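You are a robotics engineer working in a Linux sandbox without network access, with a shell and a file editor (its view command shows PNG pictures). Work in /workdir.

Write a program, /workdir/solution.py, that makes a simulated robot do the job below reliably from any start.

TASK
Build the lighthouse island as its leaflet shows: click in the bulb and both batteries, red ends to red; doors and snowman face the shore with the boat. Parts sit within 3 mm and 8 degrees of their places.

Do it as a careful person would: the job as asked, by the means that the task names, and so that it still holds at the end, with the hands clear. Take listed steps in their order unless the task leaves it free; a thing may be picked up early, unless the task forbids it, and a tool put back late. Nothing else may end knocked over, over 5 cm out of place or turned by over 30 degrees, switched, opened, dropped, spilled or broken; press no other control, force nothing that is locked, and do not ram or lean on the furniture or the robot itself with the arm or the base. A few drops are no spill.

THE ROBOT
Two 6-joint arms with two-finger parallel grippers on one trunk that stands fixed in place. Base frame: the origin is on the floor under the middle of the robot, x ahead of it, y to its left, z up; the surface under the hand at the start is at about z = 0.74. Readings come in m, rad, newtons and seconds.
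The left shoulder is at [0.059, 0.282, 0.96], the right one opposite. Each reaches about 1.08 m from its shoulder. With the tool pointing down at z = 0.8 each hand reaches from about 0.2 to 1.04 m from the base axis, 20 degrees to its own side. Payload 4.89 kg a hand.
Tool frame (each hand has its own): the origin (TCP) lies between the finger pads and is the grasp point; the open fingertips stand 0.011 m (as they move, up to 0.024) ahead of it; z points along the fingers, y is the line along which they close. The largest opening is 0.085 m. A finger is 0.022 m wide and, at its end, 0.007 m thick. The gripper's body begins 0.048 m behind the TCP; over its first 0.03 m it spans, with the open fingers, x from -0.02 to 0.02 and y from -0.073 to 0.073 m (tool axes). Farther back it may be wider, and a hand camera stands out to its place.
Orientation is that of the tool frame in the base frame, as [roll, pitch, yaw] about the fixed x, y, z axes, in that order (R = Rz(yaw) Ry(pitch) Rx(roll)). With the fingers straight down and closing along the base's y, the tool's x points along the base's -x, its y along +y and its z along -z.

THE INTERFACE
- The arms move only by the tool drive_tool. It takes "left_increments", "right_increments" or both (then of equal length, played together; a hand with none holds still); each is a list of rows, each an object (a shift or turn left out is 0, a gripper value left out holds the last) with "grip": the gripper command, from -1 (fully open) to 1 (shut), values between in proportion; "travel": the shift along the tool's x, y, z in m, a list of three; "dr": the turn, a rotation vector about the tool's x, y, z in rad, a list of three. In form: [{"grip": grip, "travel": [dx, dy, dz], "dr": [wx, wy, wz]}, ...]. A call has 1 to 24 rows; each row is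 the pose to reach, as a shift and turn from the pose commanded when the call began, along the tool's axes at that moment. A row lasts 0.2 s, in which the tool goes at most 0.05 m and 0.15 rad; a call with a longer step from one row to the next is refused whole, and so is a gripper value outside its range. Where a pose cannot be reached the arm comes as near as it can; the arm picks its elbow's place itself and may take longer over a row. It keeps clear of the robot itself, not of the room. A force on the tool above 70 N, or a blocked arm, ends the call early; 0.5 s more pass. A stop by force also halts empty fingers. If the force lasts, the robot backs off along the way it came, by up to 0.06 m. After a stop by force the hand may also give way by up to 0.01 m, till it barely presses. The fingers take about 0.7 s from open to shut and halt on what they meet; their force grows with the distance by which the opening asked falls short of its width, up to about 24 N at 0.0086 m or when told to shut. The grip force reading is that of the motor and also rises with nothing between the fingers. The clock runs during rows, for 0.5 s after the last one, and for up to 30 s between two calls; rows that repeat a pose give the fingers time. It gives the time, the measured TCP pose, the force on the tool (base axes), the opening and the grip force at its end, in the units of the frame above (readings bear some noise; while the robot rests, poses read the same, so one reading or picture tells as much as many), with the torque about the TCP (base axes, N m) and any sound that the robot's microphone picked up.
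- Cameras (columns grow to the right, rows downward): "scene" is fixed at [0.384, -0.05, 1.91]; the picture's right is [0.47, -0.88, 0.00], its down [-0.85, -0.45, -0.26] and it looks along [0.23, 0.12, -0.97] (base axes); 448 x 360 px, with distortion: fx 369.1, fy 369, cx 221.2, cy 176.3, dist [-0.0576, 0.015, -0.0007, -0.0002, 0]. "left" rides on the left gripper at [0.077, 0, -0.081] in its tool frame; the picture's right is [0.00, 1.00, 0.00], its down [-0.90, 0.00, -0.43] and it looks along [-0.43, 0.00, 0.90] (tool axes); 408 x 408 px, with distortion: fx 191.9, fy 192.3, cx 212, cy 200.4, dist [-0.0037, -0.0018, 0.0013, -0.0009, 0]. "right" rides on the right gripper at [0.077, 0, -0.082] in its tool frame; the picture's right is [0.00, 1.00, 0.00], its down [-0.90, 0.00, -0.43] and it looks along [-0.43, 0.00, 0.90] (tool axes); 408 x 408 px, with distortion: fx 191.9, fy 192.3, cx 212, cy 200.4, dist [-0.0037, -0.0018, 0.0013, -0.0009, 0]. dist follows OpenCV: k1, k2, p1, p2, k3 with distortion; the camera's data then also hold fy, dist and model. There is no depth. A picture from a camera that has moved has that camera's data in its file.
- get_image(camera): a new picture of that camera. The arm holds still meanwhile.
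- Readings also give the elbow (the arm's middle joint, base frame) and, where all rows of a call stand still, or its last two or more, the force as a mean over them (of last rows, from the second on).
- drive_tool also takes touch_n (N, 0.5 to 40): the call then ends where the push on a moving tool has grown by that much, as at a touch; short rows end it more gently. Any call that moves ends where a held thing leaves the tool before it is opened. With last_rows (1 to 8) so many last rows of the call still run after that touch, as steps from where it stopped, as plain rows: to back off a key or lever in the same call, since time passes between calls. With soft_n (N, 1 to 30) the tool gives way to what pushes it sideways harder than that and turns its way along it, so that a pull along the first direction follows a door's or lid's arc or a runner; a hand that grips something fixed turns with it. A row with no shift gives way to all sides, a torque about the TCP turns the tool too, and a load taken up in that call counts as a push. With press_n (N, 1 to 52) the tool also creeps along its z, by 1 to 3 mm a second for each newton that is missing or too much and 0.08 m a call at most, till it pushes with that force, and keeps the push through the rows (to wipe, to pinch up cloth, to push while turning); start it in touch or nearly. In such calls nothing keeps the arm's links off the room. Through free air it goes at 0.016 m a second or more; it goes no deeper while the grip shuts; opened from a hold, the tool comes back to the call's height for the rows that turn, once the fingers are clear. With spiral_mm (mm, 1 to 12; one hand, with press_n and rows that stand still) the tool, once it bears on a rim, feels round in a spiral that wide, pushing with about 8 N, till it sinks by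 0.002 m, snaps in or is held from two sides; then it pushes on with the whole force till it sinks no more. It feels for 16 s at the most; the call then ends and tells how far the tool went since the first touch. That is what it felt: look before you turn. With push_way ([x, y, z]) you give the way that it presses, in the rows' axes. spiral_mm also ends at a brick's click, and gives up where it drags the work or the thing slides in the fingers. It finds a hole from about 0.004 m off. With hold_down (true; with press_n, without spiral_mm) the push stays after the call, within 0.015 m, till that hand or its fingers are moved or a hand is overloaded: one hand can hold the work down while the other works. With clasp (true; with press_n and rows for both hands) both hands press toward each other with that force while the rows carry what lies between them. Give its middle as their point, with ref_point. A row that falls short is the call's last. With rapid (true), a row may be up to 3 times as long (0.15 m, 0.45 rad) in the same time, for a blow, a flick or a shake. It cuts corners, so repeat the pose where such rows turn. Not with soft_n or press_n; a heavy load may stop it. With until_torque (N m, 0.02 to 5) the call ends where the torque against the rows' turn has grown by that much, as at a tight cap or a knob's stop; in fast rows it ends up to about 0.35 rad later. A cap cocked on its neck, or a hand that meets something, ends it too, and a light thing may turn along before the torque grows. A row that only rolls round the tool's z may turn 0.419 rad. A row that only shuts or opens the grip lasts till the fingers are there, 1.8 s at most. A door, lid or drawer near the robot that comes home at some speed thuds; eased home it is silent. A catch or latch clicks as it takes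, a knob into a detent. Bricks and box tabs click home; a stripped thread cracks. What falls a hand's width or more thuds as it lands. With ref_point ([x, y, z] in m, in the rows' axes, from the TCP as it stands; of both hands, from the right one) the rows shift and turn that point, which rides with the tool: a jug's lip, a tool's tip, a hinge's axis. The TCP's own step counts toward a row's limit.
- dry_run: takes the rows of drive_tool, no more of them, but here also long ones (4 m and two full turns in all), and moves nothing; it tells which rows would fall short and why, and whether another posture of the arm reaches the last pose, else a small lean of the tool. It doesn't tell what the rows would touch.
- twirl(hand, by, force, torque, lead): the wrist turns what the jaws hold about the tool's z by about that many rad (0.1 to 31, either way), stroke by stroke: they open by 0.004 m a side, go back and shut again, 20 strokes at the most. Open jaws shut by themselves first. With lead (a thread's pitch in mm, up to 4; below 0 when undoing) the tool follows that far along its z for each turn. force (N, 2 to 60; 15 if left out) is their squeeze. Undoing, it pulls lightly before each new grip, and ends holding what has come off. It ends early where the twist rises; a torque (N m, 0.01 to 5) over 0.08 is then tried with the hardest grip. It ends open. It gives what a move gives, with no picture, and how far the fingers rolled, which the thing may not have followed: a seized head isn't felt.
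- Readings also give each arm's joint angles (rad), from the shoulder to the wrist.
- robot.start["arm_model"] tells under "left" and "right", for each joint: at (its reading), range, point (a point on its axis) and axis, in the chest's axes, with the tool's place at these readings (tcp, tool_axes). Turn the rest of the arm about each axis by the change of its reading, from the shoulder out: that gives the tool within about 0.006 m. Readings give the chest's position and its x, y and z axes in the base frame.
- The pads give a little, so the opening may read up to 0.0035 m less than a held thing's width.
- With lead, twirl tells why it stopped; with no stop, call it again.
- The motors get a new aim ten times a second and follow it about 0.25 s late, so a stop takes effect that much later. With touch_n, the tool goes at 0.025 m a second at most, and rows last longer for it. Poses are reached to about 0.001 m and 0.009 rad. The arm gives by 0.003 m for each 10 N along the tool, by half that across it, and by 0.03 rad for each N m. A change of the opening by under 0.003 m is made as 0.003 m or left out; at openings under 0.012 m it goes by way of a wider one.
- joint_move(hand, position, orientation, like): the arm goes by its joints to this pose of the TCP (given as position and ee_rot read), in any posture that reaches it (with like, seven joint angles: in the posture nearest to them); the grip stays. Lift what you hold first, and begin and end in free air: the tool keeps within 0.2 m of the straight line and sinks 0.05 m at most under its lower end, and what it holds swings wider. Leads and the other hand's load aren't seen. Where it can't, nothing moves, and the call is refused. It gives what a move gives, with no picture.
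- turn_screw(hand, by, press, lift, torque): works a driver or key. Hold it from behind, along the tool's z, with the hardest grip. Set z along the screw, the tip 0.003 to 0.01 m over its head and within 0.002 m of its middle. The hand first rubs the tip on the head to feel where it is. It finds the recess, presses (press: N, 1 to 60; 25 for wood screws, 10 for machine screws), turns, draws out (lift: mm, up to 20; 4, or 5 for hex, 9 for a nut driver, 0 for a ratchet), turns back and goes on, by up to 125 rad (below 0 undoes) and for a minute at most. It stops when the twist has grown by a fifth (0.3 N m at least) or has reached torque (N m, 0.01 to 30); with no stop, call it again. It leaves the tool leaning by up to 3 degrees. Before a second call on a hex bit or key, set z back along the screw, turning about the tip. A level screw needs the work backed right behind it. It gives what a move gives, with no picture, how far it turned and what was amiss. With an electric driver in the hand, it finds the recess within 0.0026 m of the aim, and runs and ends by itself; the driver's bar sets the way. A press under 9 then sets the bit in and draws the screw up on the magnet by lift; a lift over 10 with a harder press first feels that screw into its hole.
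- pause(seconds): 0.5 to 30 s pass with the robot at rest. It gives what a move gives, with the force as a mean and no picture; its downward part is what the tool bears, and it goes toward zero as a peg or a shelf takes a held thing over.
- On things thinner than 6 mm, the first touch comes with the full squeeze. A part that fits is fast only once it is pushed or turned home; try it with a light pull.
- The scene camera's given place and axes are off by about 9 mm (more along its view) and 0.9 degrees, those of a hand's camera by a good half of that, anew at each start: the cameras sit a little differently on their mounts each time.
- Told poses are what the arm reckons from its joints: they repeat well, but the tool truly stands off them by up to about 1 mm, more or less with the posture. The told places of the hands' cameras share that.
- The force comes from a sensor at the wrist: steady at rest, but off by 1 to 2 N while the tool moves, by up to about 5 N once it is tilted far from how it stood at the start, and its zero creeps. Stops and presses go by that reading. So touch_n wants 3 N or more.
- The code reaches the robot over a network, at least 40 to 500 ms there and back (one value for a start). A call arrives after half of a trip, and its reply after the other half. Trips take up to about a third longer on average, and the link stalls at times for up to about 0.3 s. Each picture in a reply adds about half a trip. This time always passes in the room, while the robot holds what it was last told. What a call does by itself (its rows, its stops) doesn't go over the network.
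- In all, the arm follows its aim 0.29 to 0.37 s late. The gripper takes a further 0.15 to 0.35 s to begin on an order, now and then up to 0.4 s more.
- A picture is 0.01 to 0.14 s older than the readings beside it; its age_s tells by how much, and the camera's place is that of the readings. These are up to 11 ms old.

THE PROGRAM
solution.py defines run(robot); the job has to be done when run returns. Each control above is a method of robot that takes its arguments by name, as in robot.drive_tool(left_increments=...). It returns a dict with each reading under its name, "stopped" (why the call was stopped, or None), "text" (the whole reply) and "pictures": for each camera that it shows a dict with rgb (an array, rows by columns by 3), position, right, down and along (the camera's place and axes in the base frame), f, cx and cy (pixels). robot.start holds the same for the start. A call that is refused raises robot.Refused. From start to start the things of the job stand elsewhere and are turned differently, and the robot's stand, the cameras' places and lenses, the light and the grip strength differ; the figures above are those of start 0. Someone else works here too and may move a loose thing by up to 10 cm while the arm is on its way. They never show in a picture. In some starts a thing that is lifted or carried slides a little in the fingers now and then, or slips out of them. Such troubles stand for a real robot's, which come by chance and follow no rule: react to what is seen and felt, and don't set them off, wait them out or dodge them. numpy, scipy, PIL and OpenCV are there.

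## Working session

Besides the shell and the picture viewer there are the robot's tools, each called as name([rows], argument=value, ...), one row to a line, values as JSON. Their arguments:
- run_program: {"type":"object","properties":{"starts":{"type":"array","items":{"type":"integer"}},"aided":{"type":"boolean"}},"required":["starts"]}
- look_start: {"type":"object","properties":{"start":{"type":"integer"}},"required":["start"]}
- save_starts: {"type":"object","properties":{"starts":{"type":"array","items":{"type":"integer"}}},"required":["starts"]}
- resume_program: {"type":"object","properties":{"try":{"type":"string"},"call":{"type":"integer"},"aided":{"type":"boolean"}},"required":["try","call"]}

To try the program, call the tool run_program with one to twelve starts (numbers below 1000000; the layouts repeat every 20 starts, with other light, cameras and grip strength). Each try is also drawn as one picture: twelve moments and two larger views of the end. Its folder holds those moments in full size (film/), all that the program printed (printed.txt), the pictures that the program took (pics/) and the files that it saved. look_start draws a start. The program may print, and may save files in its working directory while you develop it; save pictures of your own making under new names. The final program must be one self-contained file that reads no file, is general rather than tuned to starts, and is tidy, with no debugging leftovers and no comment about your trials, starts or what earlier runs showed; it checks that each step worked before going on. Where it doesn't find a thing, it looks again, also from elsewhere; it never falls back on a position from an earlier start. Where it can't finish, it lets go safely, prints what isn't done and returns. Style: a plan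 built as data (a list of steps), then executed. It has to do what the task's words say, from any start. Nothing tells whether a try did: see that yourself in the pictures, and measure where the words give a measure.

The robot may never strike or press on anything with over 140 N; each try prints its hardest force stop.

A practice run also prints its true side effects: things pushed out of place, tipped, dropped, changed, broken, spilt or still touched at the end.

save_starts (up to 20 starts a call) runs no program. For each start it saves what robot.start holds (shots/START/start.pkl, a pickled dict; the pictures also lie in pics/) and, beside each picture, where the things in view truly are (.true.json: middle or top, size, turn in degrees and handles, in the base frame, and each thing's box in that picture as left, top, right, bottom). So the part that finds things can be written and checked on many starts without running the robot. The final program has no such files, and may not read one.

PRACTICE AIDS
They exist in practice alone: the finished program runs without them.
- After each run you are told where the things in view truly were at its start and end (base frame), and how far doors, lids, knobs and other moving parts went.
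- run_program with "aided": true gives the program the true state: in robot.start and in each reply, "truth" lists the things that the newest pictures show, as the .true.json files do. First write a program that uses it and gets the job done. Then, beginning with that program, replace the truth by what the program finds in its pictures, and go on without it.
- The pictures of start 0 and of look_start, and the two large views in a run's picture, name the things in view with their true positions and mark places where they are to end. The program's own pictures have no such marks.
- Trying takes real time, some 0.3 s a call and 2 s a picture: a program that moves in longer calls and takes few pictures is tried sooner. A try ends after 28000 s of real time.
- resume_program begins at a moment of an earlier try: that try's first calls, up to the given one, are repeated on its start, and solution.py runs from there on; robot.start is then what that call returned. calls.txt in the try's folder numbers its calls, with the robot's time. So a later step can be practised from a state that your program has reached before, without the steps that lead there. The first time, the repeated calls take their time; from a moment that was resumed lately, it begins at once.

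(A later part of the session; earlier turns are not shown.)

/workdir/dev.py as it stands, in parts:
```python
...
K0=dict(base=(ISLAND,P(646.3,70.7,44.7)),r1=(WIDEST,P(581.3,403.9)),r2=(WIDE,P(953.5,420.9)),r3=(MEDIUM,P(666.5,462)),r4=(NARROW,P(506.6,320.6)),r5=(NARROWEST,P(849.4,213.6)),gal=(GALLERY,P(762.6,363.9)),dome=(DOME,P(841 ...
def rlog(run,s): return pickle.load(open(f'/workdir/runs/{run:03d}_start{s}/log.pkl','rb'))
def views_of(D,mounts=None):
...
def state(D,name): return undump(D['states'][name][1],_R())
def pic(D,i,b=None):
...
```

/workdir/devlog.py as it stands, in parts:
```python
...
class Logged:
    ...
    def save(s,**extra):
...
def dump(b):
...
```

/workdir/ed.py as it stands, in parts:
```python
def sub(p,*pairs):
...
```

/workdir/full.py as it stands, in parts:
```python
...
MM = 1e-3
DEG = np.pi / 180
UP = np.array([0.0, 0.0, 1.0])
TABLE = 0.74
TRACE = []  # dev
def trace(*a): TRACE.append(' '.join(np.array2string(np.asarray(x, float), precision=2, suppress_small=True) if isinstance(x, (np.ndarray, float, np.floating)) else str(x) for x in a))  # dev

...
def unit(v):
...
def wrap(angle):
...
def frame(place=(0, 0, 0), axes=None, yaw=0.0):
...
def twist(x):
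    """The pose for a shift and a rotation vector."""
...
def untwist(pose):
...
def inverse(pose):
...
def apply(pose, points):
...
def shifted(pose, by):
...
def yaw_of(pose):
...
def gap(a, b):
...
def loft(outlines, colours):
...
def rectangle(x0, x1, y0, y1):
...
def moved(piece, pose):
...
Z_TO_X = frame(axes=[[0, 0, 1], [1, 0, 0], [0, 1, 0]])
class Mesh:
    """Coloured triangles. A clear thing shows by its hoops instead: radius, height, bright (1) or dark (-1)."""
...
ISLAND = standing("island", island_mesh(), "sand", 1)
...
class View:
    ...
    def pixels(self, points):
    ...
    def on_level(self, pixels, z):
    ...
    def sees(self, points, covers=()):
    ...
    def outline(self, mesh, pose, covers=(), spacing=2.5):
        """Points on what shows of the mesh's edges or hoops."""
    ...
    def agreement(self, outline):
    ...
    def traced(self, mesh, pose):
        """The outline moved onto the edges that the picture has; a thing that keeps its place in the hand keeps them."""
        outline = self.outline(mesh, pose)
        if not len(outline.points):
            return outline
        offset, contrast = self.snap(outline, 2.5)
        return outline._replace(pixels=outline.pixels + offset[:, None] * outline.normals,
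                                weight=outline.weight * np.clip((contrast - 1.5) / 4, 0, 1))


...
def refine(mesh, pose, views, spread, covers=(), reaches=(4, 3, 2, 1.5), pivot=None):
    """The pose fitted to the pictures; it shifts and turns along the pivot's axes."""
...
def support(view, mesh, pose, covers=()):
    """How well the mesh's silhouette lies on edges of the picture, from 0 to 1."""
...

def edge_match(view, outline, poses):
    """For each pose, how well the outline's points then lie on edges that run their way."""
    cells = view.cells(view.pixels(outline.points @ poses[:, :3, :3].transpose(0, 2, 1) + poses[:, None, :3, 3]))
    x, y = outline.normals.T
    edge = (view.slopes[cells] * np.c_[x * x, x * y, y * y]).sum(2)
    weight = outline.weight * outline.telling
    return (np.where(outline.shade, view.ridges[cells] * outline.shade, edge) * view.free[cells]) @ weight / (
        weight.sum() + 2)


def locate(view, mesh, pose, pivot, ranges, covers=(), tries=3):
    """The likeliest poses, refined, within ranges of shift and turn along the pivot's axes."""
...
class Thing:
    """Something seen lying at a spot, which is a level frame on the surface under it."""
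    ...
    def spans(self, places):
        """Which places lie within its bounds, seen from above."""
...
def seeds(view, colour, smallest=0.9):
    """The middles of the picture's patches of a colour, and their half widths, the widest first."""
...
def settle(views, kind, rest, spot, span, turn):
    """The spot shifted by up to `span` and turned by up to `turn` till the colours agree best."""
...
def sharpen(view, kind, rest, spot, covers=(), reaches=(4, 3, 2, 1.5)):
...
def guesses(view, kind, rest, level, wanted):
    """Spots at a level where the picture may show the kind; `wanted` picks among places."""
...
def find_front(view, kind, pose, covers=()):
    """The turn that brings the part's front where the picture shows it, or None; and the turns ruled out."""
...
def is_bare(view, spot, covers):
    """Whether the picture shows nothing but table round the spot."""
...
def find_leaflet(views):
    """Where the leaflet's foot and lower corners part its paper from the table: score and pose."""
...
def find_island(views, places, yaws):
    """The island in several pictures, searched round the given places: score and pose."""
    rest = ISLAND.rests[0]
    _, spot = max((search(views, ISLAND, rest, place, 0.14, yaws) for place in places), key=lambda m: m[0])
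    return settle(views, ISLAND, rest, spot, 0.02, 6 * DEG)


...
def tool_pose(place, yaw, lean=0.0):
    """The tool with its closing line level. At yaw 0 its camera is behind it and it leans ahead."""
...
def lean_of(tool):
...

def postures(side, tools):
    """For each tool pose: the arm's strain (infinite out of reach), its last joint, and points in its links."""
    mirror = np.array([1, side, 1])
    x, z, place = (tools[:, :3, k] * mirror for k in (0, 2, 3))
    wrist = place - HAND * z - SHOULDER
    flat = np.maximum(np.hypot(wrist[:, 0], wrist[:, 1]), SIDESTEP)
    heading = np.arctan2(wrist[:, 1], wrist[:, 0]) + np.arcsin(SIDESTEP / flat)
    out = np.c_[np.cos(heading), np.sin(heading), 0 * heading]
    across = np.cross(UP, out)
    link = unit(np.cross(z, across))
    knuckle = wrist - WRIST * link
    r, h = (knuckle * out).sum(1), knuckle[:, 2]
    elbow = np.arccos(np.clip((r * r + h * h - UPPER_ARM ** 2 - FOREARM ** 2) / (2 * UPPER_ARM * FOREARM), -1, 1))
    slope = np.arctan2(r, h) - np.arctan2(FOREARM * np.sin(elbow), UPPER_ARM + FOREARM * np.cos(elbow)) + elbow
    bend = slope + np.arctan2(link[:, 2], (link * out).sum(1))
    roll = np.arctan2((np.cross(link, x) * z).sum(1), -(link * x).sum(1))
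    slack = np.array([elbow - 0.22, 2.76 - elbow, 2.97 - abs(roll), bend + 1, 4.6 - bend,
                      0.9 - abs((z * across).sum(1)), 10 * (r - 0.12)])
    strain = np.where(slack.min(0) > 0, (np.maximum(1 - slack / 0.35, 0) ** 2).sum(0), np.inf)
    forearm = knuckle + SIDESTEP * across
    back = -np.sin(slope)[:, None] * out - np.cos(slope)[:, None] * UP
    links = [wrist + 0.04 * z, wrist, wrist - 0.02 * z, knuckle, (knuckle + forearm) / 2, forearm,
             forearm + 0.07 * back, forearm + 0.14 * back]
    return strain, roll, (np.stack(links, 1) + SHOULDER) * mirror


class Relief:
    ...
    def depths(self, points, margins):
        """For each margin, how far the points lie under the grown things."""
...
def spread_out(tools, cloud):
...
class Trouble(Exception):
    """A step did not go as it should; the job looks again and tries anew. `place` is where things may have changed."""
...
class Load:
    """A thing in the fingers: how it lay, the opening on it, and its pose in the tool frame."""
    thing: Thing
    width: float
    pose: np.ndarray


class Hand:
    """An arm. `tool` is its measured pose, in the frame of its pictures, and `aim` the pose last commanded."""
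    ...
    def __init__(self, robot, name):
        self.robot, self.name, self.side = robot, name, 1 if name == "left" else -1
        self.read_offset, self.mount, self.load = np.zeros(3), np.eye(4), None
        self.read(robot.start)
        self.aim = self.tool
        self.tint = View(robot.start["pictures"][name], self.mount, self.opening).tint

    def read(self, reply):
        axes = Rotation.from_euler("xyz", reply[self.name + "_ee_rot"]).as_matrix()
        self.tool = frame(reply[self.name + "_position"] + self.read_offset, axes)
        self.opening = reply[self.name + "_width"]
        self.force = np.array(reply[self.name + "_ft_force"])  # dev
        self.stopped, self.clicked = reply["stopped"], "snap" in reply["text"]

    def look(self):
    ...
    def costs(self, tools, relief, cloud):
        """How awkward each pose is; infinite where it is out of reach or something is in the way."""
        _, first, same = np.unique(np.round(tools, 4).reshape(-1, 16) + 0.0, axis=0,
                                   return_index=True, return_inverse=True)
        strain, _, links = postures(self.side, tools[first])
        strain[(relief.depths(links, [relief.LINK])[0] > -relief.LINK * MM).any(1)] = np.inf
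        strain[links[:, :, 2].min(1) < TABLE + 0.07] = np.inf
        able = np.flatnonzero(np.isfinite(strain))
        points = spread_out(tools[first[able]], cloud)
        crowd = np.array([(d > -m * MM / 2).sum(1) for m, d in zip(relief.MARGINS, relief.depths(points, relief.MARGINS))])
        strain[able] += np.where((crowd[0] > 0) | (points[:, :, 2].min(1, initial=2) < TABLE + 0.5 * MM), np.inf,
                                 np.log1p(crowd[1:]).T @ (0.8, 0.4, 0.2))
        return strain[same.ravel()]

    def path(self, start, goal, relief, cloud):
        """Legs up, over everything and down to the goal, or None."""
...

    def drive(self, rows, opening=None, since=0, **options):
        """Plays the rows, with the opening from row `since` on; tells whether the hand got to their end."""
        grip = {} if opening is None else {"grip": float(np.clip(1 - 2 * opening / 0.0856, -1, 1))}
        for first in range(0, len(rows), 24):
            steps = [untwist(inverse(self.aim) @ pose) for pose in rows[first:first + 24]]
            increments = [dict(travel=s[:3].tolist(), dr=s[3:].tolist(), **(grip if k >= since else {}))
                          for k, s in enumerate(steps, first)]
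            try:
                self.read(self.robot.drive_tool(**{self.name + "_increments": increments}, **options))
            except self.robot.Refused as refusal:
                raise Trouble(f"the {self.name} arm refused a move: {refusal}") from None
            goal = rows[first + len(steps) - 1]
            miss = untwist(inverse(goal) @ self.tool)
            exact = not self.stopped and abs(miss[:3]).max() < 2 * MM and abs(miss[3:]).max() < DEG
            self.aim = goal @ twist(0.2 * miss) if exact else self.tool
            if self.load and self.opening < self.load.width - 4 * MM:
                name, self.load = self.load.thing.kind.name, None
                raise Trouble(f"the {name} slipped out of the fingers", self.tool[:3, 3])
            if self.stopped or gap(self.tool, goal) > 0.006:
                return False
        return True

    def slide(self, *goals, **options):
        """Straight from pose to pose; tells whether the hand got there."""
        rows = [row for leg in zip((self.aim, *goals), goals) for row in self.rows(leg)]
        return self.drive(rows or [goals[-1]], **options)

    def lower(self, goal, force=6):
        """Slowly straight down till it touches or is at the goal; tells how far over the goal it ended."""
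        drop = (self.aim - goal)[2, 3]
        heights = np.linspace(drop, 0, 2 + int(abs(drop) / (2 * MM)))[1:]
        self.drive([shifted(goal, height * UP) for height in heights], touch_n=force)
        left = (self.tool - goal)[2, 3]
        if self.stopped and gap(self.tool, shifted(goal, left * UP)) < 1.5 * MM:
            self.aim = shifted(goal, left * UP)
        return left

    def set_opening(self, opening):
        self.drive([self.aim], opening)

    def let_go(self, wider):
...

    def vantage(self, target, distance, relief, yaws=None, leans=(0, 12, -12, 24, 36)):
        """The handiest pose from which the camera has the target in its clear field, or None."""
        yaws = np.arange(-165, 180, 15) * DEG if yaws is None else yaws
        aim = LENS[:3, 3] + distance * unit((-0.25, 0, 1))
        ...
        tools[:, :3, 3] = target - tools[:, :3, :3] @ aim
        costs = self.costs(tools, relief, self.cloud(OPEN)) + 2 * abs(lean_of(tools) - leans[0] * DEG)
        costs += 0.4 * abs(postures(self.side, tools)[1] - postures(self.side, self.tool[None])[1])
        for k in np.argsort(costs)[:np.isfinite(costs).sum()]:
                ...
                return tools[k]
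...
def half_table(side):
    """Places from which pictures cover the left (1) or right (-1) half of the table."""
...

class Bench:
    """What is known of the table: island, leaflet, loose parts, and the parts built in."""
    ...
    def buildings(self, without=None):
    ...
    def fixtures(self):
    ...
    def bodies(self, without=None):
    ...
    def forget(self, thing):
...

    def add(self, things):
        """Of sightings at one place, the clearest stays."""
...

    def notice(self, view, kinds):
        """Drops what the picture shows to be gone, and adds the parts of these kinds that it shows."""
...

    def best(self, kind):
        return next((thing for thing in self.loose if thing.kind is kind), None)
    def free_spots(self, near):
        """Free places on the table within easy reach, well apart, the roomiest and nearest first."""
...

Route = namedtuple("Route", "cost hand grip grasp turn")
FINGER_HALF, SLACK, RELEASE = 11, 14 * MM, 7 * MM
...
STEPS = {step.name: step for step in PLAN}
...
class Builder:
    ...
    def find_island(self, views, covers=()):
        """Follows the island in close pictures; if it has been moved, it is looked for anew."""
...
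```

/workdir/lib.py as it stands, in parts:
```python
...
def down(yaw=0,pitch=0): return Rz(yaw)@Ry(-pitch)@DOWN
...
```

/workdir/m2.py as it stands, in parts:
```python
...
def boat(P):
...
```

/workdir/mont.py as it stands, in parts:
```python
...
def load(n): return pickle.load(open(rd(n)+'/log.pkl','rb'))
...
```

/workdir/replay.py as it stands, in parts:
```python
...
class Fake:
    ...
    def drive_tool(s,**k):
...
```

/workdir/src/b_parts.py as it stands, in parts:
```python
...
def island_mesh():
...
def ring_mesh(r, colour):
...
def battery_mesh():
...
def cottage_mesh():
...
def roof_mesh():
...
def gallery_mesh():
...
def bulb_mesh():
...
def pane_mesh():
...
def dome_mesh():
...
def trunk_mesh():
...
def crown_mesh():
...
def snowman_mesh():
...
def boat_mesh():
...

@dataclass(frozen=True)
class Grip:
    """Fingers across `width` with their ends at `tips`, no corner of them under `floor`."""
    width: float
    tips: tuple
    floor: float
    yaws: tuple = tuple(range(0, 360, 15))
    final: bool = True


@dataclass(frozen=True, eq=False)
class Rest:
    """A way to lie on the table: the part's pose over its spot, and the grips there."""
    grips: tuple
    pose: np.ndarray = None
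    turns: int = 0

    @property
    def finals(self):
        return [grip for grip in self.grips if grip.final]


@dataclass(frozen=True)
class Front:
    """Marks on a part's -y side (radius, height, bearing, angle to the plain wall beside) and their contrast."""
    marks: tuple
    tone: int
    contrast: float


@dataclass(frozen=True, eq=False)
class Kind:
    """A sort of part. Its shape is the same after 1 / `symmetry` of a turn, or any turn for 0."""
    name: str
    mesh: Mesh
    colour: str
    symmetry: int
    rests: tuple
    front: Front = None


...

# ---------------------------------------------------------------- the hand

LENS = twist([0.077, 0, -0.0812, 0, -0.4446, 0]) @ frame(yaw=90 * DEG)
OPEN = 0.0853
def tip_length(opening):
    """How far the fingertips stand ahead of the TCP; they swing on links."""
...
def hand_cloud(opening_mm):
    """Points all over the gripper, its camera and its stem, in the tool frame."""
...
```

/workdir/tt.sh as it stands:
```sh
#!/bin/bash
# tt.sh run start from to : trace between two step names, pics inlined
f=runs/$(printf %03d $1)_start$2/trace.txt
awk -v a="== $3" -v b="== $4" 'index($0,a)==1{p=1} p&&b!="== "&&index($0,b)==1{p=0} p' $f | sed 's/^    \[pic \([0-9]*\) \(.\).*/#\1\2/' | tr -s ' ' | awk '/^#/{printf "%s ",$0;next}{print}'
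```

View /workdir/v/a.png

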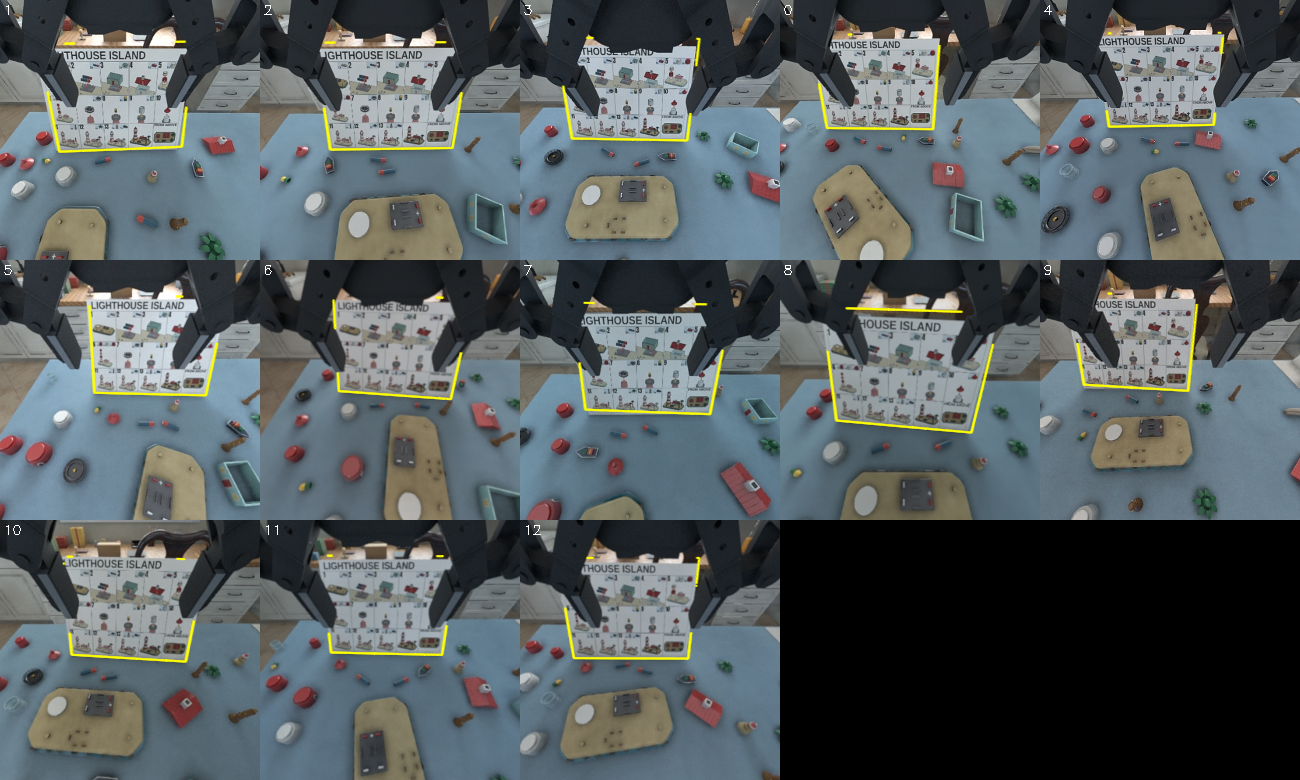

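```bash
cd /workdir && cat > t24.py <<'P'
from dev import *
for s,i in ((11,54),(11,194),(11,230),(11,364),(5,128),(5,154)):
    D=rlog(16,s); L=D['log']; n,kw,r=L[i]; k=[k for k in kw if 'increments' in k][0]; h=k.split('_')[0]
    prev=[x for x in L[:i] if x[0]=='drive_tool'][-1][2]
    T=frame(prev[h+'_position'],Rotation.from_euler('xyz',prev[h+'_ee_rot']).as_matrix())
    rows=np.array([apply(T,x['travel']) for x in kw[k]])
    print(s,i,'from',T[:3,3],'stop',r[h+'_position'],r['stopped'][:18],'dt',round(r['clock']-prev['clock'],1),r['text'].split('heard')[1][:40] if 'heard' in r['text'] else '')
    print('   rows',[(rows[j]*1000).round().astype(int).tolist() for j in range(0,min(len(rows),int(r['stopped'].split()[3])+1),2)])
    b0=[t for t in L[i-1][2].get('truth',[])]
    if b0:
        t0=min(b0,key=lambda t:np.linalg.norm(np.array(t['centre'])-T[:3,3]))
        for j in range(i,i+8):
            c=[t for t in L[j][2].get('truth',[]) if t['name']==t0['name']]
            if c and L[j][0]=='get_image': print('   ',t0['name'],t0['centre'],'->',c[0]['centre'],c[0]['tilt']); break
P
python t24.py; ./tt.sh 16 11 "back battery" "front battery" | cut -c1-150
```

```text
11 54 from [0.799 0.033 0.769] stop [0.7129, 0.0158, 0.8438] stopped in row 7 ( dt 2.1 
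   rows [[799, 33, 781], [788, 30, 805], [742, 22, 851], [697, 13, 828]]
    lantern dome [0.858, 0.119, 0.757] -> [0.858, 0.119, 0.757] 0
11 194 from [0.955 0.248 0.771] stop [0.6638, 0.0993, 0.8614] stopped in row 11  dt 3.2 : thud
stopped in row 11 (left hand): th
   rows [[955, 248, 784], [942, 242, 811], [883, 211, 859], [807, 173, 859], [732, 134, 859], [656, 95, 864]]
    narrowest tower ring [0.959, 0.246, 0.757] -> [0.751, 0.14, 0.756] 0
11 230 from [0.543 0.051 0.898] stop [0.5723, -0.016, 0.931] stopped in row 7 ( dt 1.9 
   rows [[543, 51, 898], [556, 21, 928], [572, -15, 952], [572, -15, 890]]
    lighthouse gallery [0.514, -0.041, 0.904] -> [0.514, -0.041, 0.904] 0
11 364 from [0.939 0.386 0.779] stop [0.6244, 0.0241, 0.9199] stopped in row 15  dt 3.6 : thud
stopped in row 15 (left hand): th
   rows [[939, 386, 792], [928, 374, 820], [883, 321, 867], [825, 254, 867], [766, 187, 867], [709, 121, 882], [654, 57, 907], [598, -8, 932]]
    lantern pane [0.939, 0.386, 0.758] -> [0.679, 0.097, 0.758] 0
5 128 from [ 0.651 -0.546  0.793] stop [0.6185, -0.0775, 0.8808] stopped in row 14  dt 3.9 
   rows [[651, -546, 805], [650, -530, 834], [645, -460, 881], [639, -370, 881], [633, -281, 881], [627, -192, 881], [621, -102, 881], [615, -13, 879]]
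    cottage roof [0.651, -0.547, 0.762] -> [0.626, -0.19, 0.762] 0
5 154 from [0.692 0.193 0.768] stop [0.5879, 0.0969, 0.8551] stopped in row 7 ( dt 2.4 
   rows [[692, 193, 780], [681, 183, 807], [635, 140, 856], [575, 84, 856]]
    widest tower ring [0.694, 0.193, 0.757] -> [0.658, 0.165, 0.756] 0
== back battery 48
route right 6.03 54.13 -0. 0.
#50r refind battery 0.58 [2.28 0.72] 0.03
gripped battery 13.6 [0.31 0.15 0.23] [-0.2 0. 0.3]
#53r held [ 0.46 0.09 -0.12] 0.64
TROUBLE the battery slipped out of the fingers
#56r route right 6.18 -65.41 -0. 0.
#58r refind battery 0.64 [1.46 0.24] 1.12
gripped battery 13.6 [0.2 0.53 0.73] [0. 0.3 0.7]
#61r held [ 0.22 0.19 -0.14] 0.69
#63r load [-0. -0.2 0. ] 0.74 
island [-0.38 0.51] 0.01 0.83
#66r load [-0. -0.2 -0. ] 0.73 
set back battery 0 5.22 [-0.25 -0.45] [0.1 0.2 0.9] True -0.23
#69r touch [0.12 0.08 4.57] [-0.3 0.3 0.9] False
press [ 0.22 0.28 -0.23] [-2.1 -1.1 10.5] True
#76r island [ 0.04 -0.06] 0.02 0.79
check back battery [-0.04 0.07 0.07] 0.6
```

```bash
cd /workdir && cat > t25.py <<'P'
from dev import *
import re,collections
C=collections.Counter(); E={}
for d in sorted(glob.glob('runs/01[3-6]_start*')):
    try: D=pickle.load(open(d+'/log.pkl','rb'))
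    except Exception: continue
    for i,(n,kw,r) in enumerate(D['log']):
        if n=='get_image' or n=='start': continue
        t=r.get('text') or r.get('refused')
        for l in t.split('\n'):
            k=re.sub(r'-?\d+\.?\d*','#',l).replace('left','H').replace('right','H'); C[k]+=1; E.setdefault(k,(d,i,l))
for k,c in C.most_common(): print(c,E[k][0][5:],E[k][1],E[k][2][:330])
P
python t25.py
```

```text
6244 013_start3 1 left_position: [0.6097, 0.2014, 1.0837]
6244 013_start3 1 left_ee_rot: [-3.142, 0.0, -3.141]
6244 013_start3 1 left_ft_force: [0.2, 0.3, 0.2]
6244 013_start3 1 left_ft_torque: [-0.05, 0.02, 0.01]
6244 013_start3 1 left_width: 0.0852
6244 013_start3 1 left_finger_force: 0.1
6244 013_start3 1 left_joint angles: [0.15, 0.208, 0.0, 1.492, 1.7, 1.571, 0.15]
6244 013_start3 1 left_elbow: [0.1451, 0.4001, 1.376]
3122 013_start3 1 clock: 2.7
3122 013_start3 1 right joints allow a turn about the tool's z of: [2.618, -3.316]
3122 013_start3 1 chest position: [-0.0, 0.0001, 0.9599]
3122 013_start3 1 chest axes: [[1.0, 0.0001, 0.0], [-0.0001, 1.0, 0.0], [0.0, 0.0, 1.0]]
1034 014_start0 53 left_mean force: [-0.56, -0.22, 0.23]
310 015_start0 59 stopped in row 15 (right hand): the force on the tool changed by as much as was asked; the commanded pose now lies on the row's line, as far along as the tool got
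29 015_start1 65 heard: snap
8 015_start2 239 stopped in row 3 (left hand): the held thing left the tool; the commanded pose is now the measured one
2 016_start11 194 heard: thud
```

```bash
cd /workdir && grep -h "island score\|^mount" runs/016_*/trace.txt | tr -s ' ' | awk '/island/{printf "%s ",$3} /mount/{print $0}' | sed 's/\[.*\] \[/[/' | paste - - | cut -c1-120; cat > t26.py <<'P'
from dev import *
# does a displaced island show in the score?
rng=np.random.default_rng(0); R=[];G=[]
for s in (0,4,6,9,10):
    D=rlog(16,s); tr=open(f'runs/016_start{s}/trace.txt').read().split('\n'); step=None
    for k,l in enumerate(tr):
        if l.startswith('=='): step=' '.join(l.split()[1:-1]); n=0
        if l.startswith('    [pic'): i=int(l.split()[1])
        if l.startswith('island [') and STEPS[step].on is None:
            names=list(D['states']); b=state(D,names[min(names.index(step)+1,len(names)-1)]); v=pic(D,i,b); B=b.bench; cov=B.buildings(); I=B.island
            def test(I):
                cov=[(st.kind.mesh,I@p) for st,p in B.built.items()]
                J=refine(ISLAND.mesh,I,[v],(0.003,0.003,0,0,0,0.02),cov); o=v.outline(ISLAND.mesh,J,cov); 
                way=np.abs(unit(v.pixels(apply(J,o.points+(0.001,0,0)))-o.pixels)*o.normals).sum(1) if 0 else np.abs((unit(v.pixels(apply(J,o.points+(0.001,0,0)))-o.pixels)*o.normals).sum(1))
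                return support(v,ISLAND.mesh,J,cov),v.agreement(o._replace(weight=o.weight*(way>0.5))),v.agreement(o._replace(weight=o.weight*(way<=0.5)))
            G.append((step,)+test(I))
            for d in ((0.07,0),(-0.07,0),(0.02,0),(-0.03,0),(0,0.03),(0,-0.05)): R.append(d+test(I@frame((*d,0))))
G2=np.array([g[1:] for g in G]); print('true',len(G),np.percentile(G2,[0,5,50],axis=0))
print([(g[0],round(min(g[1:]),2)) for g in G if min(g[1:])<0.5])
R=np.array(R); print('moved',np.percentile(R[:,2],[50,90,100]),np.percentile(R[:,3:].min(1),[50,90,99,100]))
P
python t26.py
```

```text
0.64 mount left [0.78 0.68 0.73 0.78]	mount right [0.84 0.7 0.78 0.77]
0.63 mount left [0.74 0.64 0.61 0.79]	mount right [0.73 0.63 0.69 0.67]
0.43 mount left [0.65 0.7 0.74 0.63]	mount right [0.68 0.69 0.79 0.72]
0.71 mount left [0.73 0.66 0.66 0.74]	mount right [0.75 0.71 0.72 0.75]
0.52 mount left [0.69 0.79 0.79 0.73]	mount right [0.67 0.76 0.77 0.7 ]
0.38 mount left [0.64 0.75 0.69 0.63]	mount right [0.77 0.77 0.73 0.66]
0.51 mount left [0.63 0.65 0.51 0.56]	mount right [0.66 0.74 0.73 0.69]
0.28 mount left [0.67 0.72 0.73 0.74]	mount right [0.67 0.77 0.76 0.74]
0.41 mount left [0.74 0.59 0.63 0.7 ]	mount right [0.78 0.59 0.66 0.69]
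0.71 mount left [0.8 0.73 0.7 0.72]	mount right [0.71 0.59 0.61 0.66]
true 64 [[0.437 0.412 0.35 ]
 [0.586 0.501 0.581]
 [0.724 0.662 0.757]]
[('widest ring', np.float64(0.41)), ('widest ring', np.float64(0.44)), ('widest ring', np.float64(0.35)), ('snowman', np.float64(0.48))]
moved [0.283 0.517 0.669] [0.107 0.174 0.287 0.341]
```

```bash
cd /workdir && python - <<'P'
from ed import *
# ---------------- parts
between('src/b_parts.py','@dataclass(frozen=True)\nclass Grip','# ---------------------------------------------------------------- the hand','''@dataclass(frozen=True)
class Grip:
    """Fingers across `width` with their ends at `tips`, no corner of them under `floor`.

    Only a final grip serves to set the part in; the others serve to put it down better."""
    width: float
    tips: tuple
    floor: float
    yaws: tuple = tuple(range(0, 360, 15))
    leans: tuple = (0, 10, -10, 20, -20, 30, -30)
    final: bool = True


@dataclass(frozen=True, eq=False)
class Rest:
    """A way to lie on the table: the grips there, the part's pose over its spot, and its symmetry seen from above."""
    grips: tuple
    pose: np.ndarray
    turns: int

    @property
    def finals(self):
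        return [grip for grip in self.grips if grip.final]


@dataclass(frozen=True)
class Front:
    """Marks on a part's -y side (radius, height, bearing, angle to the plain wall beside) and their contrast."""
    marks: tuple
    tone: int
    contrast: float


@dataclass(frozen=True, eq=False)
class Kind:
    """A sort of part, its usual rest first. Its shape is the same after 1 / `symmetry` of a turn, or any turn for 0."""
    name: str
    mesh: Mesh
    colour: str
    symmetry: int
    rests: tuple
    front: Front = None

    @property
    def upright(self):
        return next(rest for rest in self.rests if rest.pose[2, 2] > 0.99)


def toppled(mesh, dip, width, height):
    """Lying with its top toward +x and `dip` degrees down, to be taken `height` from its foot and stood up."""
    pose = twist((0, 0, 0, 0, (90 + dip) * DEG, 0))
    points = apply(pose, mesh.points)
    pose = shifted(pose, -np.array([points[:, 0].max() / 2, 0, points[:, 2].min()]))
    x, _, z = apply(pose, height * MM * UP) / MM
    return Rest((Grip(width, (x, 0, max(z - 8, 6)), 1.2, (180,), (30, 20), False),), pose, 1)


def standing(name, mesh, colour, symmetry, *grips, front=None, topples=None):
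    fallen = [toppled(mesh, *topples)] if topples else []
    return Kind(name, mesh, colour, symmetry, (Rest(grips, np.eye(4), symmetry), *fallen), front)


def ring(name, r, colour, front=None):
    return standing(name, ring_mesh(r, colour), colour, 0, Grip(2 * r - 1.8, (0, 0, 8), 3), front=front)


ENDWISE, CROSSWISE = (0, 180), (90, 270)
LEAFLET = Mesh([loft([(rectangle(x, x + 3, -214, 214), 5 + 1.555 * x) for x in (0, 172)], "white")])
ISLAND = standing("island", island_mesh(), "sand", 1)
BATTERY = Kind("battery", battery_mesh(), "red", 1, (
    Rest((Grip(13.7, (0, 0, 3.5), 1.5, ENDWISE),
          *(Grip(49.2, (0, y, 2), 1.5, CROSSWISE, final=False) for y in (6, -6))), frame((0, 0, 6.85 * MM)), 1),))
COTTAGE = standing("cottage", cottage_mesh(), "mint", 2, Grip(60, (0, 0, 20), 10, ENDWISE),
                   Grip(78, (0, 0, 20), 10, CROSSWISE, final=False),
                   front=Front(((30.3, 8, 0, 24), (30.3, 14, 0, 24), (30.3, 25, 0, 24)), 1, 0.7))
ROOF = standing("roof", roof_mesh(), "red", 2, Grip(15.8, (0, 0, 26), 23.5, ENDWISE),
                Grip(15.8, (0, 0, 28.5), 24, CROSSWISE))
WIDEST = ring("widest ring", 29, "red", Front(tuple((29.3, z, a, 22) for z in (8, 14) for a in (-6, 0, 6)), 1, -0.6))
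WIDE = ring("wide ring", 26.8, "white")
MEDIUM = ring("medium ring", 24.6, "red")
NARROW = ring("narrow ring", 22.4, "white")
NARROWEST = ring("narrowest ring", 20.2, "red")
GALLERY = standing("gallery", gallery_mesh(), "dark", 0, Grip(53.6, (0, 0, 4), 2))
BULB = Kind("bulb", bulb_mesh(), "yellow", 0, (
    Rest((Grip(14, (7.6, 0, 1.1), 1.1, (180,), (0, 5)), Grip(14, (5, 0, 3.3), 1, (180,), (12,)),
          Grip(14, (2.6, 0, 1.5), 1.2, ENDWISE, (0, 10, -10), False),
          Grip(25.2, (0, 0, 1.5), 1.2, CROSSWISE, (0,), False)), frame((-12.6 * MM, 0, 7 * MM)) @ Z_TO_X, 1),
    Rest((Grip(14, (0, 0, 10), 9.5, leans=(0,)),), np.eye(4), 0)))
PANE = standing("pane", pane_mesh(), "glass", 0, Grip(33, (0, 0, 15), 12), topples=(0, 33, 24))
DOME = standing("dome", dome_mesh(), "red", 0, Grip(11.5, (0, 0, 21.5), 18.5))
TRUNK = standing("palm trunk", trunk_mesh(), "brown", 0, Grip(13, (0, 0, 42), 30), topples=(5, 13, 42))
CROWN = standing("palm crown", crown_mesh(), "green", 7, Grip(14, (0, 0, 17), 16))
SNOWMAN = standing("snowman", snowman_mesh(), "sand", 0, Grip(18.4, (0, 0, 21), 17.5), topples=(11, 18.4, 29),
                   front=Front(((13.2, 11.5, 0, 15), (9.9, 25.3, 0, 20), (6.9, 38.3, 22, 26), (6.9, 38.3, -22, 26)),
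                               0, -0.3))
BOAT = standing("boat", boat_mesh(), "red", 1, Grip(25.6, (-4, 0, 9.5), 8.5, ENDWISE),
                Grip(59, (0, 0, 8), 3, CROSSWISE, final=False))


''')
sub('src/a_geom.py',('TABLE = 0.74\n','TABLE = 0.74\nSAND = TABLE + 0.024\n'))
# ---------------- view
sub('src/c_view.py',('''def edge_match(''','''def firm_support(view, mesh, pose, covers=()):
    """The lesser support of the edges that run along the mesh and across it; a shift either way shows in it."""
    outline = view.outline(mesh, pose, covers)
    along = unit(view.pixels(apply(pose, outline.points + (MM, 0, 0))) - outline.pixels)
    across = abs((along * outline.normals).sum(1)) > 0.5
    return min(view.agreement(outline._replace(weight=outline.weight * chosen)) for chosen in (across, ~across))


def edge_match('''),
('''"""The outline moved onto the edges that the picture has; a thing that keeps its place in the hand keeps them."""''','''"""The outline moved onto the picture's edges; a thing that keeps its place in the hand keeps them."""'''))
# ---------------- arm
between('src/e_arm.py','    def drive(self','    def vantage','''    def drive(self, rows, opening=None, since=0, **options):
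        """Plays the rows, with the opening from row `since` on; tells whether they ran to their end."""
        grip = {} if opening is None else {"grip": float(np.clip(1 - 2 * opening / 0.0856, -1, 1))}
        for first in range(0, len(rows), 24):
            steps = [untwist(inverse(self.aim) @ pose) for pose in rows[first:first + 24]]
            increments = [dict(travel=s[:3].tolist(), dr=s[3:].tolist(), **(grip if k >= since else {}))
                          for k, s in enumerate(steps, first)]
            try:
                self.read(self.robot.drive_tool(**{self.name + "_increments": increments}, **options))
            except self.robot.Refused as refusal:
                raise Trouble(f"the {self.name} arm refused a move: {refusal}") from None
            self.aim = self.tool if self.stopped else rows[first + len(steps) - 1]
            if self.load and self.opening < self.load.width - min(4 * MM, self.load.width / 2):
                name, self.load = self.load.thing.kind.name, None
                raise Trouble(f"the {name} slipped out of the fingers", self.tool[:3, 3])
            if self.stopped:
                return False
        return True

    def arrive(self, rows, opening=None, since=0):
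        """Plays the rows in free air. An arm that lags gets time, and what it is then still off is made up."""
        goal = rows[-1]
        for attempt in range(3):
            if not self.drive(rows, opening, since):
                raise Trouble(f"the {self.name} hand was stopped on its way: {self.stopped}", self.tool[:3, 3])
            miss = untwist(inverse(goal) @ self.tool)
            if abs(miss[:3]).max() < 1.6 * MM and abs(miss[3:]).max() < DEG:
                self.aim = goal @ twist(0.2 * miss)
                return
            trace("lag", attempt, miss[:3] / MM, miss[3:] / DEG)  # dev
            self.aim = self.tool if attempt else goal
            rows = self.rows([self.aim, goal]) + [goal]
        if gap(self.tool, goal) > 0.01:
            raise Trouble(f"the {self.name} hand does not get where it should")

    def line(self, *goals):
        """Rows straight from pose to pose."""
        return [row for leg in zip((self.aim, *goals), goals) for row in self.rows(leg)] or [goals[-1]]

    def lower(self, goal, force=6):
        """Slowly straight down till it touches or is at the goal."""
        drop = (self.aim - goal)[2, 3]
        heights = np.linspace(drop, 0, 2 + int(abs(drop) / (2 * MM)))[1:]
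        self.drive([shifted(goal, height * UP) for height in heights], touch_n=force)
        on_line = shifted(goal, (self.tool - goal)[2, 3] * UP)
        if self.stopped and gap(self.tool, on_line) < 1.5 * MM:
            self.aim = on_line

    def set_opening(self, opening):
        self.drive([self.aim], opening)

    def let_go(self, wider):
        self.load = None
        self.set_opening(min(self.opening + wider, OPEN))

    def travel(self, goal, relief, opening=None):
        """To the goal over everything, by way of an easy posture if need be; it ends at rest."""
        cloud = np.r_[self.cloud(), self.cloud(opening)]
        legs = self.path(self.aim, goal, relief, cloud)
        if legs is None:
            easy = tool_pose((0.5, 0.2 * self.side, TABLE + 0.3), 0)
            first, second = self.path(self.aim, easy, relief, cloud), self.path(easy, goal, relief, cloud)
            if first is None or second is None:
                raise Trouble(f"the {self.name} hand has no way there")
            legs = first + second
        rows = [self.rows(leg) for leg in legs]
        self.arrive(sum(rows, []) + [goal], opening, len(rows[0]))

    def approach(self, goal, relief):
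        """To a goal nearby: level at the greater height and then down, if that way is clear."""
        level = max(goal[2, 3], self.aim[2, 3])
        start, end = (shifted(pose, (level - pose[2, 3]) * UP) for pose in (self.aim, goal))
        between = np.array([start @ twist(share * untwist(inverse(start) @ end)) for share in np.linspace(0, 1, 20)])
        if (relief.depths(spread_out(between, self.cloud()), [4])[0] > -MM).any():
            self.travel(goal, relief)
        else:
            self.arrive(self.line(start, end, goal) + [goal])

    def turning(self, tools):
        """How far the wrist has to turn to each pose."""
        return abs(postures(self.side, tools)[1] - postures(self.side, self.tool[None])[1])

''')
sub('src/e_arm.py',
('''    """A thing in the fingers: how it lay, the opening on it, and its pose in the tool frame."""
    thing: Thing
    width: float
    pose: np.ndarray
''','''    """A thing in the fingers: how it lay, the opening on it, its pose in the tool frame and its edges in the camera."""
    thing: Thing
    width: float
    pose: np.ndarray
    outline: Outline
'''),
('self.read_offset, self.mount, self.load = np.zeros(3), np.eye(4), None','self.read_offset, self.mount, self.load, self.clicks = np.zeros(3), np.eye(4), None, 0'),
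('''        self.stopped, self.clicked = reply["stopped"], "snap" in reply["text"]''','''        self.stopped = reply["stopped"]
        self.clicks += "snap" in reply["text"]'''),
('''        costs += 0.4 * abs(postures(self.side, tools)[1] - postures(self.side, self.tool[None])[1])''','''        costs += 0.4 * self.turning(tools)'''),
('TABLE + 0.5 * MM), np.inf','TABLE), np.inf'))
# ---------------- bench
between('src/f_bench.py','    def notice','    def best','''    def notice(self, view, kinds, fallen=False):
        """Drops what the picture shows to be gone, and adds the parts of these kinds that it shows.

        Parts that may have fallen are looked for in every way that they can lie, and on the island too."""
        covers, found = self.fixtures(), []
        for thing in self.loose:
            points = apply(thing.pose, thing.kind.mesh.cloud[::5])
            if gap(thing.spot, view.pose) < 0.4 and view.sees(points).all() and view.sees(
                    points + MM * UP, self.bodies(thing)).mean() > 0.9:
                again = sharpen(view, thing.kind, thing.rest, thing.spot, covers)
                if again.score < 0.2:
                    self.forget(thing)
                found.append(replace(again, faced=thing.faced))
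        self.add(found)

        def wanted(places):
            free = np.linalg.norm(places - view.eye, axis=1) < 0.5
            free &= (places[:, 2] < SAND - MM) | (abs(apply(inverse(self.island), places)[:, :2]) < (0.13, 0.07)).all(1)
            for thing in self.loose:
                free &= ~thing.spans(places) | (thing.score < self.SURE)
            free[free] = view.sees(places[free] + 8 * MM * UP, covers)
            return free

        self.add([sharpen(view, kind, rest, spot, covers) for kind in kinds
                  for rest, level in (product(kind.rests, (TABLE, SAND)) if fallen else [(kind.rests[0], TABLE)])
                  for spot in guesses(view, kind, rest, level, wanted)])

''')
between('src/f_bench.py','Route = namedtuple',None,'''Route = namedtuple("Route", "cost hand grip grasp turn slack")
FINGER_HALF, SLACK, RELEASE = 11, 14 * MM, 7 * MM


@lru_cache(maxsize=None)
def grasps(grip):
    """The tool poses of a grip, in the frame of the part's spot."""
    tools = []
    for yaw, lean in product(grip.yaws, np.array(grip.leans) * DEG):
        x, y, z = grip.tips
        lifted = max(z, grip.floor + FINGER_HALF * abs(np.sin(lean)))
        if lifted < z + 3.5:
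            tips = tool_pose(np.array([x, y, lifted]) * MM, yaw * DEG, lean)
            tools.append(tips @ frame((0, 0, -tip_length(grip.width * MM))))
    return np.array(tools)


def jaw_cloud(grip, wider):
    return np.r_[hand_cloud(round(grip.width)), hand_cloud(round(min(grip.width * MM + wider, OPEN) / MM))]


def routes(hands, thing, grips, goal, turns, relief):
    """The best way for each hand and grip to bring the thing to the goal, turned by one of `turns`."""
    goals = np.array([goal @ frame(yaw=turn) for turn in turns])
    for hand, grip in product(hands, grips):
        taking = thing.spot @ grasps(grip)
        wide, narrow = (hand.costs(taking, relief, jaw_cloud(grip, slack)) for slack in (SLACK, RELEASE))
        first = np.minimum(wide, narrow + 3) + 3 * abs(lean_of(taking))
        first += postures(hand.side, frame(0.05 * UP) @ taking)[0] + 0.2 * hand.turning(taking)
        able = np.flatnonzero(np.isfinite(first))
        if not len(able):
            continue
        setting = (goals[:, None] @ inverse(thing.rest.pose) @ grasps(grip)[able]).reshape(-1, 4, 4)
        costs = hand.costs(setting, relief, jaw_cloud(grip, RELEASE))
        costs += postures(hand.side, frame(0.04 * UP) @ setting)[0]
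        rolls = [postures(hand.side, tools)[1].reshape(-1, len(able)) for tools in (taking[able], setting)]
        costs = costs.reshape(-1, len(able)) + first[able] + 0.3 * abs(rolls[1] - rolls[0])
        costs += 2 * max(0, -hand.side * thing.spot[1, 3]) + 2 * (not grip.final)
        t, k = np.unravel_index(costs.argmin(), costs.shape)
        if np.isfinite(costs[t, k]):
            slack = SLACK if wide[able[k]] < narrow[able[k]] + 3 else RELEASE
            yield Route(costs[t, k], hand, grip, grasps(grip)[able[k]], turns[t], slack)
''')
P
cat > src/g_job.py <<'P'
# ---------------------------------------------------------------- the plan

@dataclass(frozen=True, eq=False)
class Step:
    """A part, its place on the island, and the step it stands on. One that clicks in first rests `proud` above it."""
    name: str
    kind: Kind
    at: tuple
    on: str = None
    proud: float = 0

    @property
    def seat(self):
        return frame(np.array(self.at) * MM)

    @property
    def turns(self):
        count = 1 if self.kind.front else self.kind.symmetry or 24
        return np.arange(count) * 2 * np.pi / count


# The island's x runs toward the palms and its -y toward the shore with the boat.
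# A part in its seat has its door or face to -y, and its red end or bow to +x.
PLAN = [
    Step("back battery", BATTERY, (22, 42.5, 36.8), proud=5.5 * MM),
    Step("front battery", BATTERY, (22, 13.5, 36.8), proud=5.5 * MM),
    Step("cottage", COTTAGE, (22, 28, 24)),
    Step("roof", ROOF, (22, 28, 55), on="cottage"),
    Step("widest ring", WIDEST, (-85, 18, 24)),
    Step("wide ring", WIDE, (-85, 18, 50), on="widest ring"),
    Step("medium ring", MEDIUM, (-85, 18, 76), on="wide ring"),
    Step("narrow ring", NARROW, (-85, 18, 102), on="medium ring"),
    Step("narrowest ring", NARROWEST, (-85, 18, 128), on="narrow ring"),
    Step("gallery", GALLERY, (-85, 18, 154), on="narrowest ring"),
    Step("bulb", BULB, (-85, 18, 166), on="gallery", proud=2 * MM),
    Step("pane", PANE, (-85, 18, 166), on="gallery"),
    Step("dome", DOME, (-85, 18, 195), on="pane"),
    Step("back palm trunk", TRUNK, (106, 36, 24)),
    Step("front palm trunk", TRUNK, (100, -38, 24)),
    Step("back palm crown", CROWN, (106, 36, 88), on="back palm trunk"),
    Step("front palm crown", CROWN, (100, -38, 88), on="front palm trunk"),
    Step("snowman", SNOWMAN, (-80, -46, 24)),
    Step("boat", BOAT, (0, -46, 24)),
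]
STEPS = {step.name: step for step in PLAN}

# Places from which the table is first looked over, three pictures at a time: x, y and the tool's lean.
OVERVIEWS = [((0.52, 0.08, 0), (0.7, 0.16, 15), (0.7, -0.04, 15)),
             ((0.44, -0.08, 0), (0.62, -0.16, 15), (0.62, 0.28, 15))]

# Where a part that lands on a rim is tried next: along and across the camera's line of sight.
NUDGES = np.array([(0, 0), (1.3, 0), (-1.3, 0), (0, 1.2), (0, -1.2), (2.6, 0), (-2.6, 0),
                   (1.5, 1.6), (-1.5, -1.6), (1.5, -1.6), (-1.5, 1.6)]) * MM


# ---------------------------------------------------------------- looking

class Lookout:
    """Keeps the bench true to what the hands' cameras see."""

    def __init__(self, robot):
        self.hands = [Hand(robot, name) for name in ("left", "right")]
        self.active = self.hands[0]
        self.bench = Bench()

    def park(self, hand):
        place = tool_pose((0.36, 0.52 * hand.side, TABLE + 0.29), 0)
        if gap(hand.tool, place) > 0.02:
            hand.travel(place, self.bench.relief())

    def use(self, hand):
        """Only one hand is over the work at a time."""
        for other in self.hands:
            if other is not hand:
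                self.park(other)
        self.active = hand
        return hand

    def look_at(self, target, distance, hands=None, **choices):
        """A picture of the target from the handiest hand that can take one, or None."""
        relief = self.bench.relief()
        nearest = sorted(self.hands, key=lambda h: -h.side * target[1] - 0.15 * (h is self.active))
        for hand in hands or nearest:
            pose = hand.vantage(target, distance, relief, **choices)
            if pose is not None:
                self.use(hand).travel(pose, relief, OPEN)
                return hand.look()
        return None

    def look_down(self, places):
        """Pictures from high over the places."""
        views = []
        for x, y, lean in places:
            self.active.travel(tool_pose((x, y, TABLE + 0.31), 0, lean * DEG), self.bench.relief())
            views.append(self.active.look())
        return views

    def survey(self):
        """Finds the leaflet, the island and the parts, and how each camera sits."""
        bench, views = self.bench, []
        for places in OVERVIEWS:
            self.use(self.hands[0])
            views += self.look_down(places)
            score, bench.leaflet = find_leaflet(views[-2:])
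            places = [view.on_level([pixel], TABLE)[0] for view in views[-3:] for pixel, _ in seeds(view, "sand", 6)[:2]]
            trace("leaflet score", score)  # dev
            if score > 0.6 and places:
                bench.island = find_island(views[-3:], places, np.arange(12) * 30 * DEG)
                if self.calibrate(self.hands[0]):
                    break
        else:
            raise Missing("the island and its leaflet are not to be seen")
        self.sweep(half_table(1), self.hands[:1])
        if not self.calibrate(self.use(self.hands[1])):
            raise Missing("the right camera does not find the island")
        self.sweep(half_table(-1), self.hands[1:])

    def calibrate(self, hand):
        """Measures the camera's mount on the island; tells whether all pictures then agree."""
        bench = self.bench
        for _ in range(3):
            views = [self.look_at(apply(bench.island, (0, 0, 0.024)), distance, [hand], leans=(lean, lean - 10, lean + 10),
                                  yaws=(yaw + np.array([0, 15, -15, 30, -30])) * DEG)
                     for yaw, lean, distance in ((0, -20, 0.26), (90, 0, 0.22), (0, 25, 0.22), (-90, -5, 0.2))]
            views = [view for view in views if view]
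            if len(views) > 1:
                mount, island = calibrate(views, bench.island)
                scores = [firm_support(view, ISLAND.mesh, island) for view in views]
                trace("mount", hand.name, untwist(mount) / MM, np.array(scores))  # dev
                if min(scores) > 0.35:
                    hand.mount, bench.island = mount, island
                    return True
            self.recover_island()
        return False

    def follow_island(self, views, covers=()):
        """Follows the island in close pictures; if it has been moved, it is looked for anew."""
        bench = self.bench
        covers = [*covers, *bench.buildings()]
        island = refine(ISLAND.mesh, bench.island, views, (0.003, 0.003, 0, 0, 0, 0.02), covers)
        score = firm_support(views[0], ISLAND.mesh, island, covers)
        trace("island", (island - bench.island)[:2, 3] / MM, (yaw_of(island) - yaw_of(bench.island)) / DEG, score)  # dev
        if score > 0.32:
            bench.island = island
        elif self.recover_island() > 4 * MM:
            raise Trouble("the island has been moved", bench.island[:3, 3])

    def recover_island(self):
        """Looks for the island round its last place; tells how far it has moved."""
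        bench, before = self.bench, self.bench.island
        x, y = min(before[0, 3], 0.72) - 0.04, before[1, 3]
        views = self.look_down([(x, y - 0.05, 0), (x, y + 0.05, 0)])
        found = []
        for turn in (0, 30, -30, 60, -60, 180):
            island = find_island(views, [before[:3, 3]], yaw_of(before) + (turn + np.array([-10, 10])) * DEG)
            covers = [(step.kind.mesh, island @ pose) for step, pose in bench.built.items()]
            island = refine(ISLAND.mesh, island, views, (0.01, 0.01, 0, 0, 0, 0.05), covers, (7, 5, 4, 3, 2, 1.5))
            found.append((np.mean([firm_support(view, ISLAND.mesh, island, covers) for view in views]), island))
            if found[-1][0] > 0.5:
                break
        score, island = max(found, key=lambda f: f[0])
        trace("island anew", score, (island - before)[:2, 3] / MM, wrap(yaw_of(island) - yaw_of(before)) / DEG)  # dev
        if score > 0.25:
            bench.island = island
        return gap(bench.island, before) + 0.1 * abs(wrap(yaw_of(bench.island) - yaw_of(before)))

    def sweep(self, places, hands=None, fallen=False, till=None, heading=0):
        """Looks at the places one by one, or only till a part of the given kind shows."""
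        kinds = list(dict.fromkeys(step.kind for step in PLAN if step not in self.bench.built))
        for x, y, *_ in places:
            if till and self.bench.best(till):
                return
            for back in (0, 0.04, 0.08, 0.12, 0.16):
                view = self.look_at(np.array([x - back, y, TABLE]), 0.28, hands,
                                    yaws=(heading + np.array([0, 15, -15])) * DEG)
                if view:
                    self.bench.notice(view, kinds + [till] * bool(till and till not in kinds), fallen)
                    break

    def find(self, kind):
        """The part, looked for all over the table and from three sides if its place is not known."""
        near = self.active.tool[:2, 3]
        places = [self.bench.island[:2, 3], *half_table(1), *half_table(-1), *TABLE_RIM]
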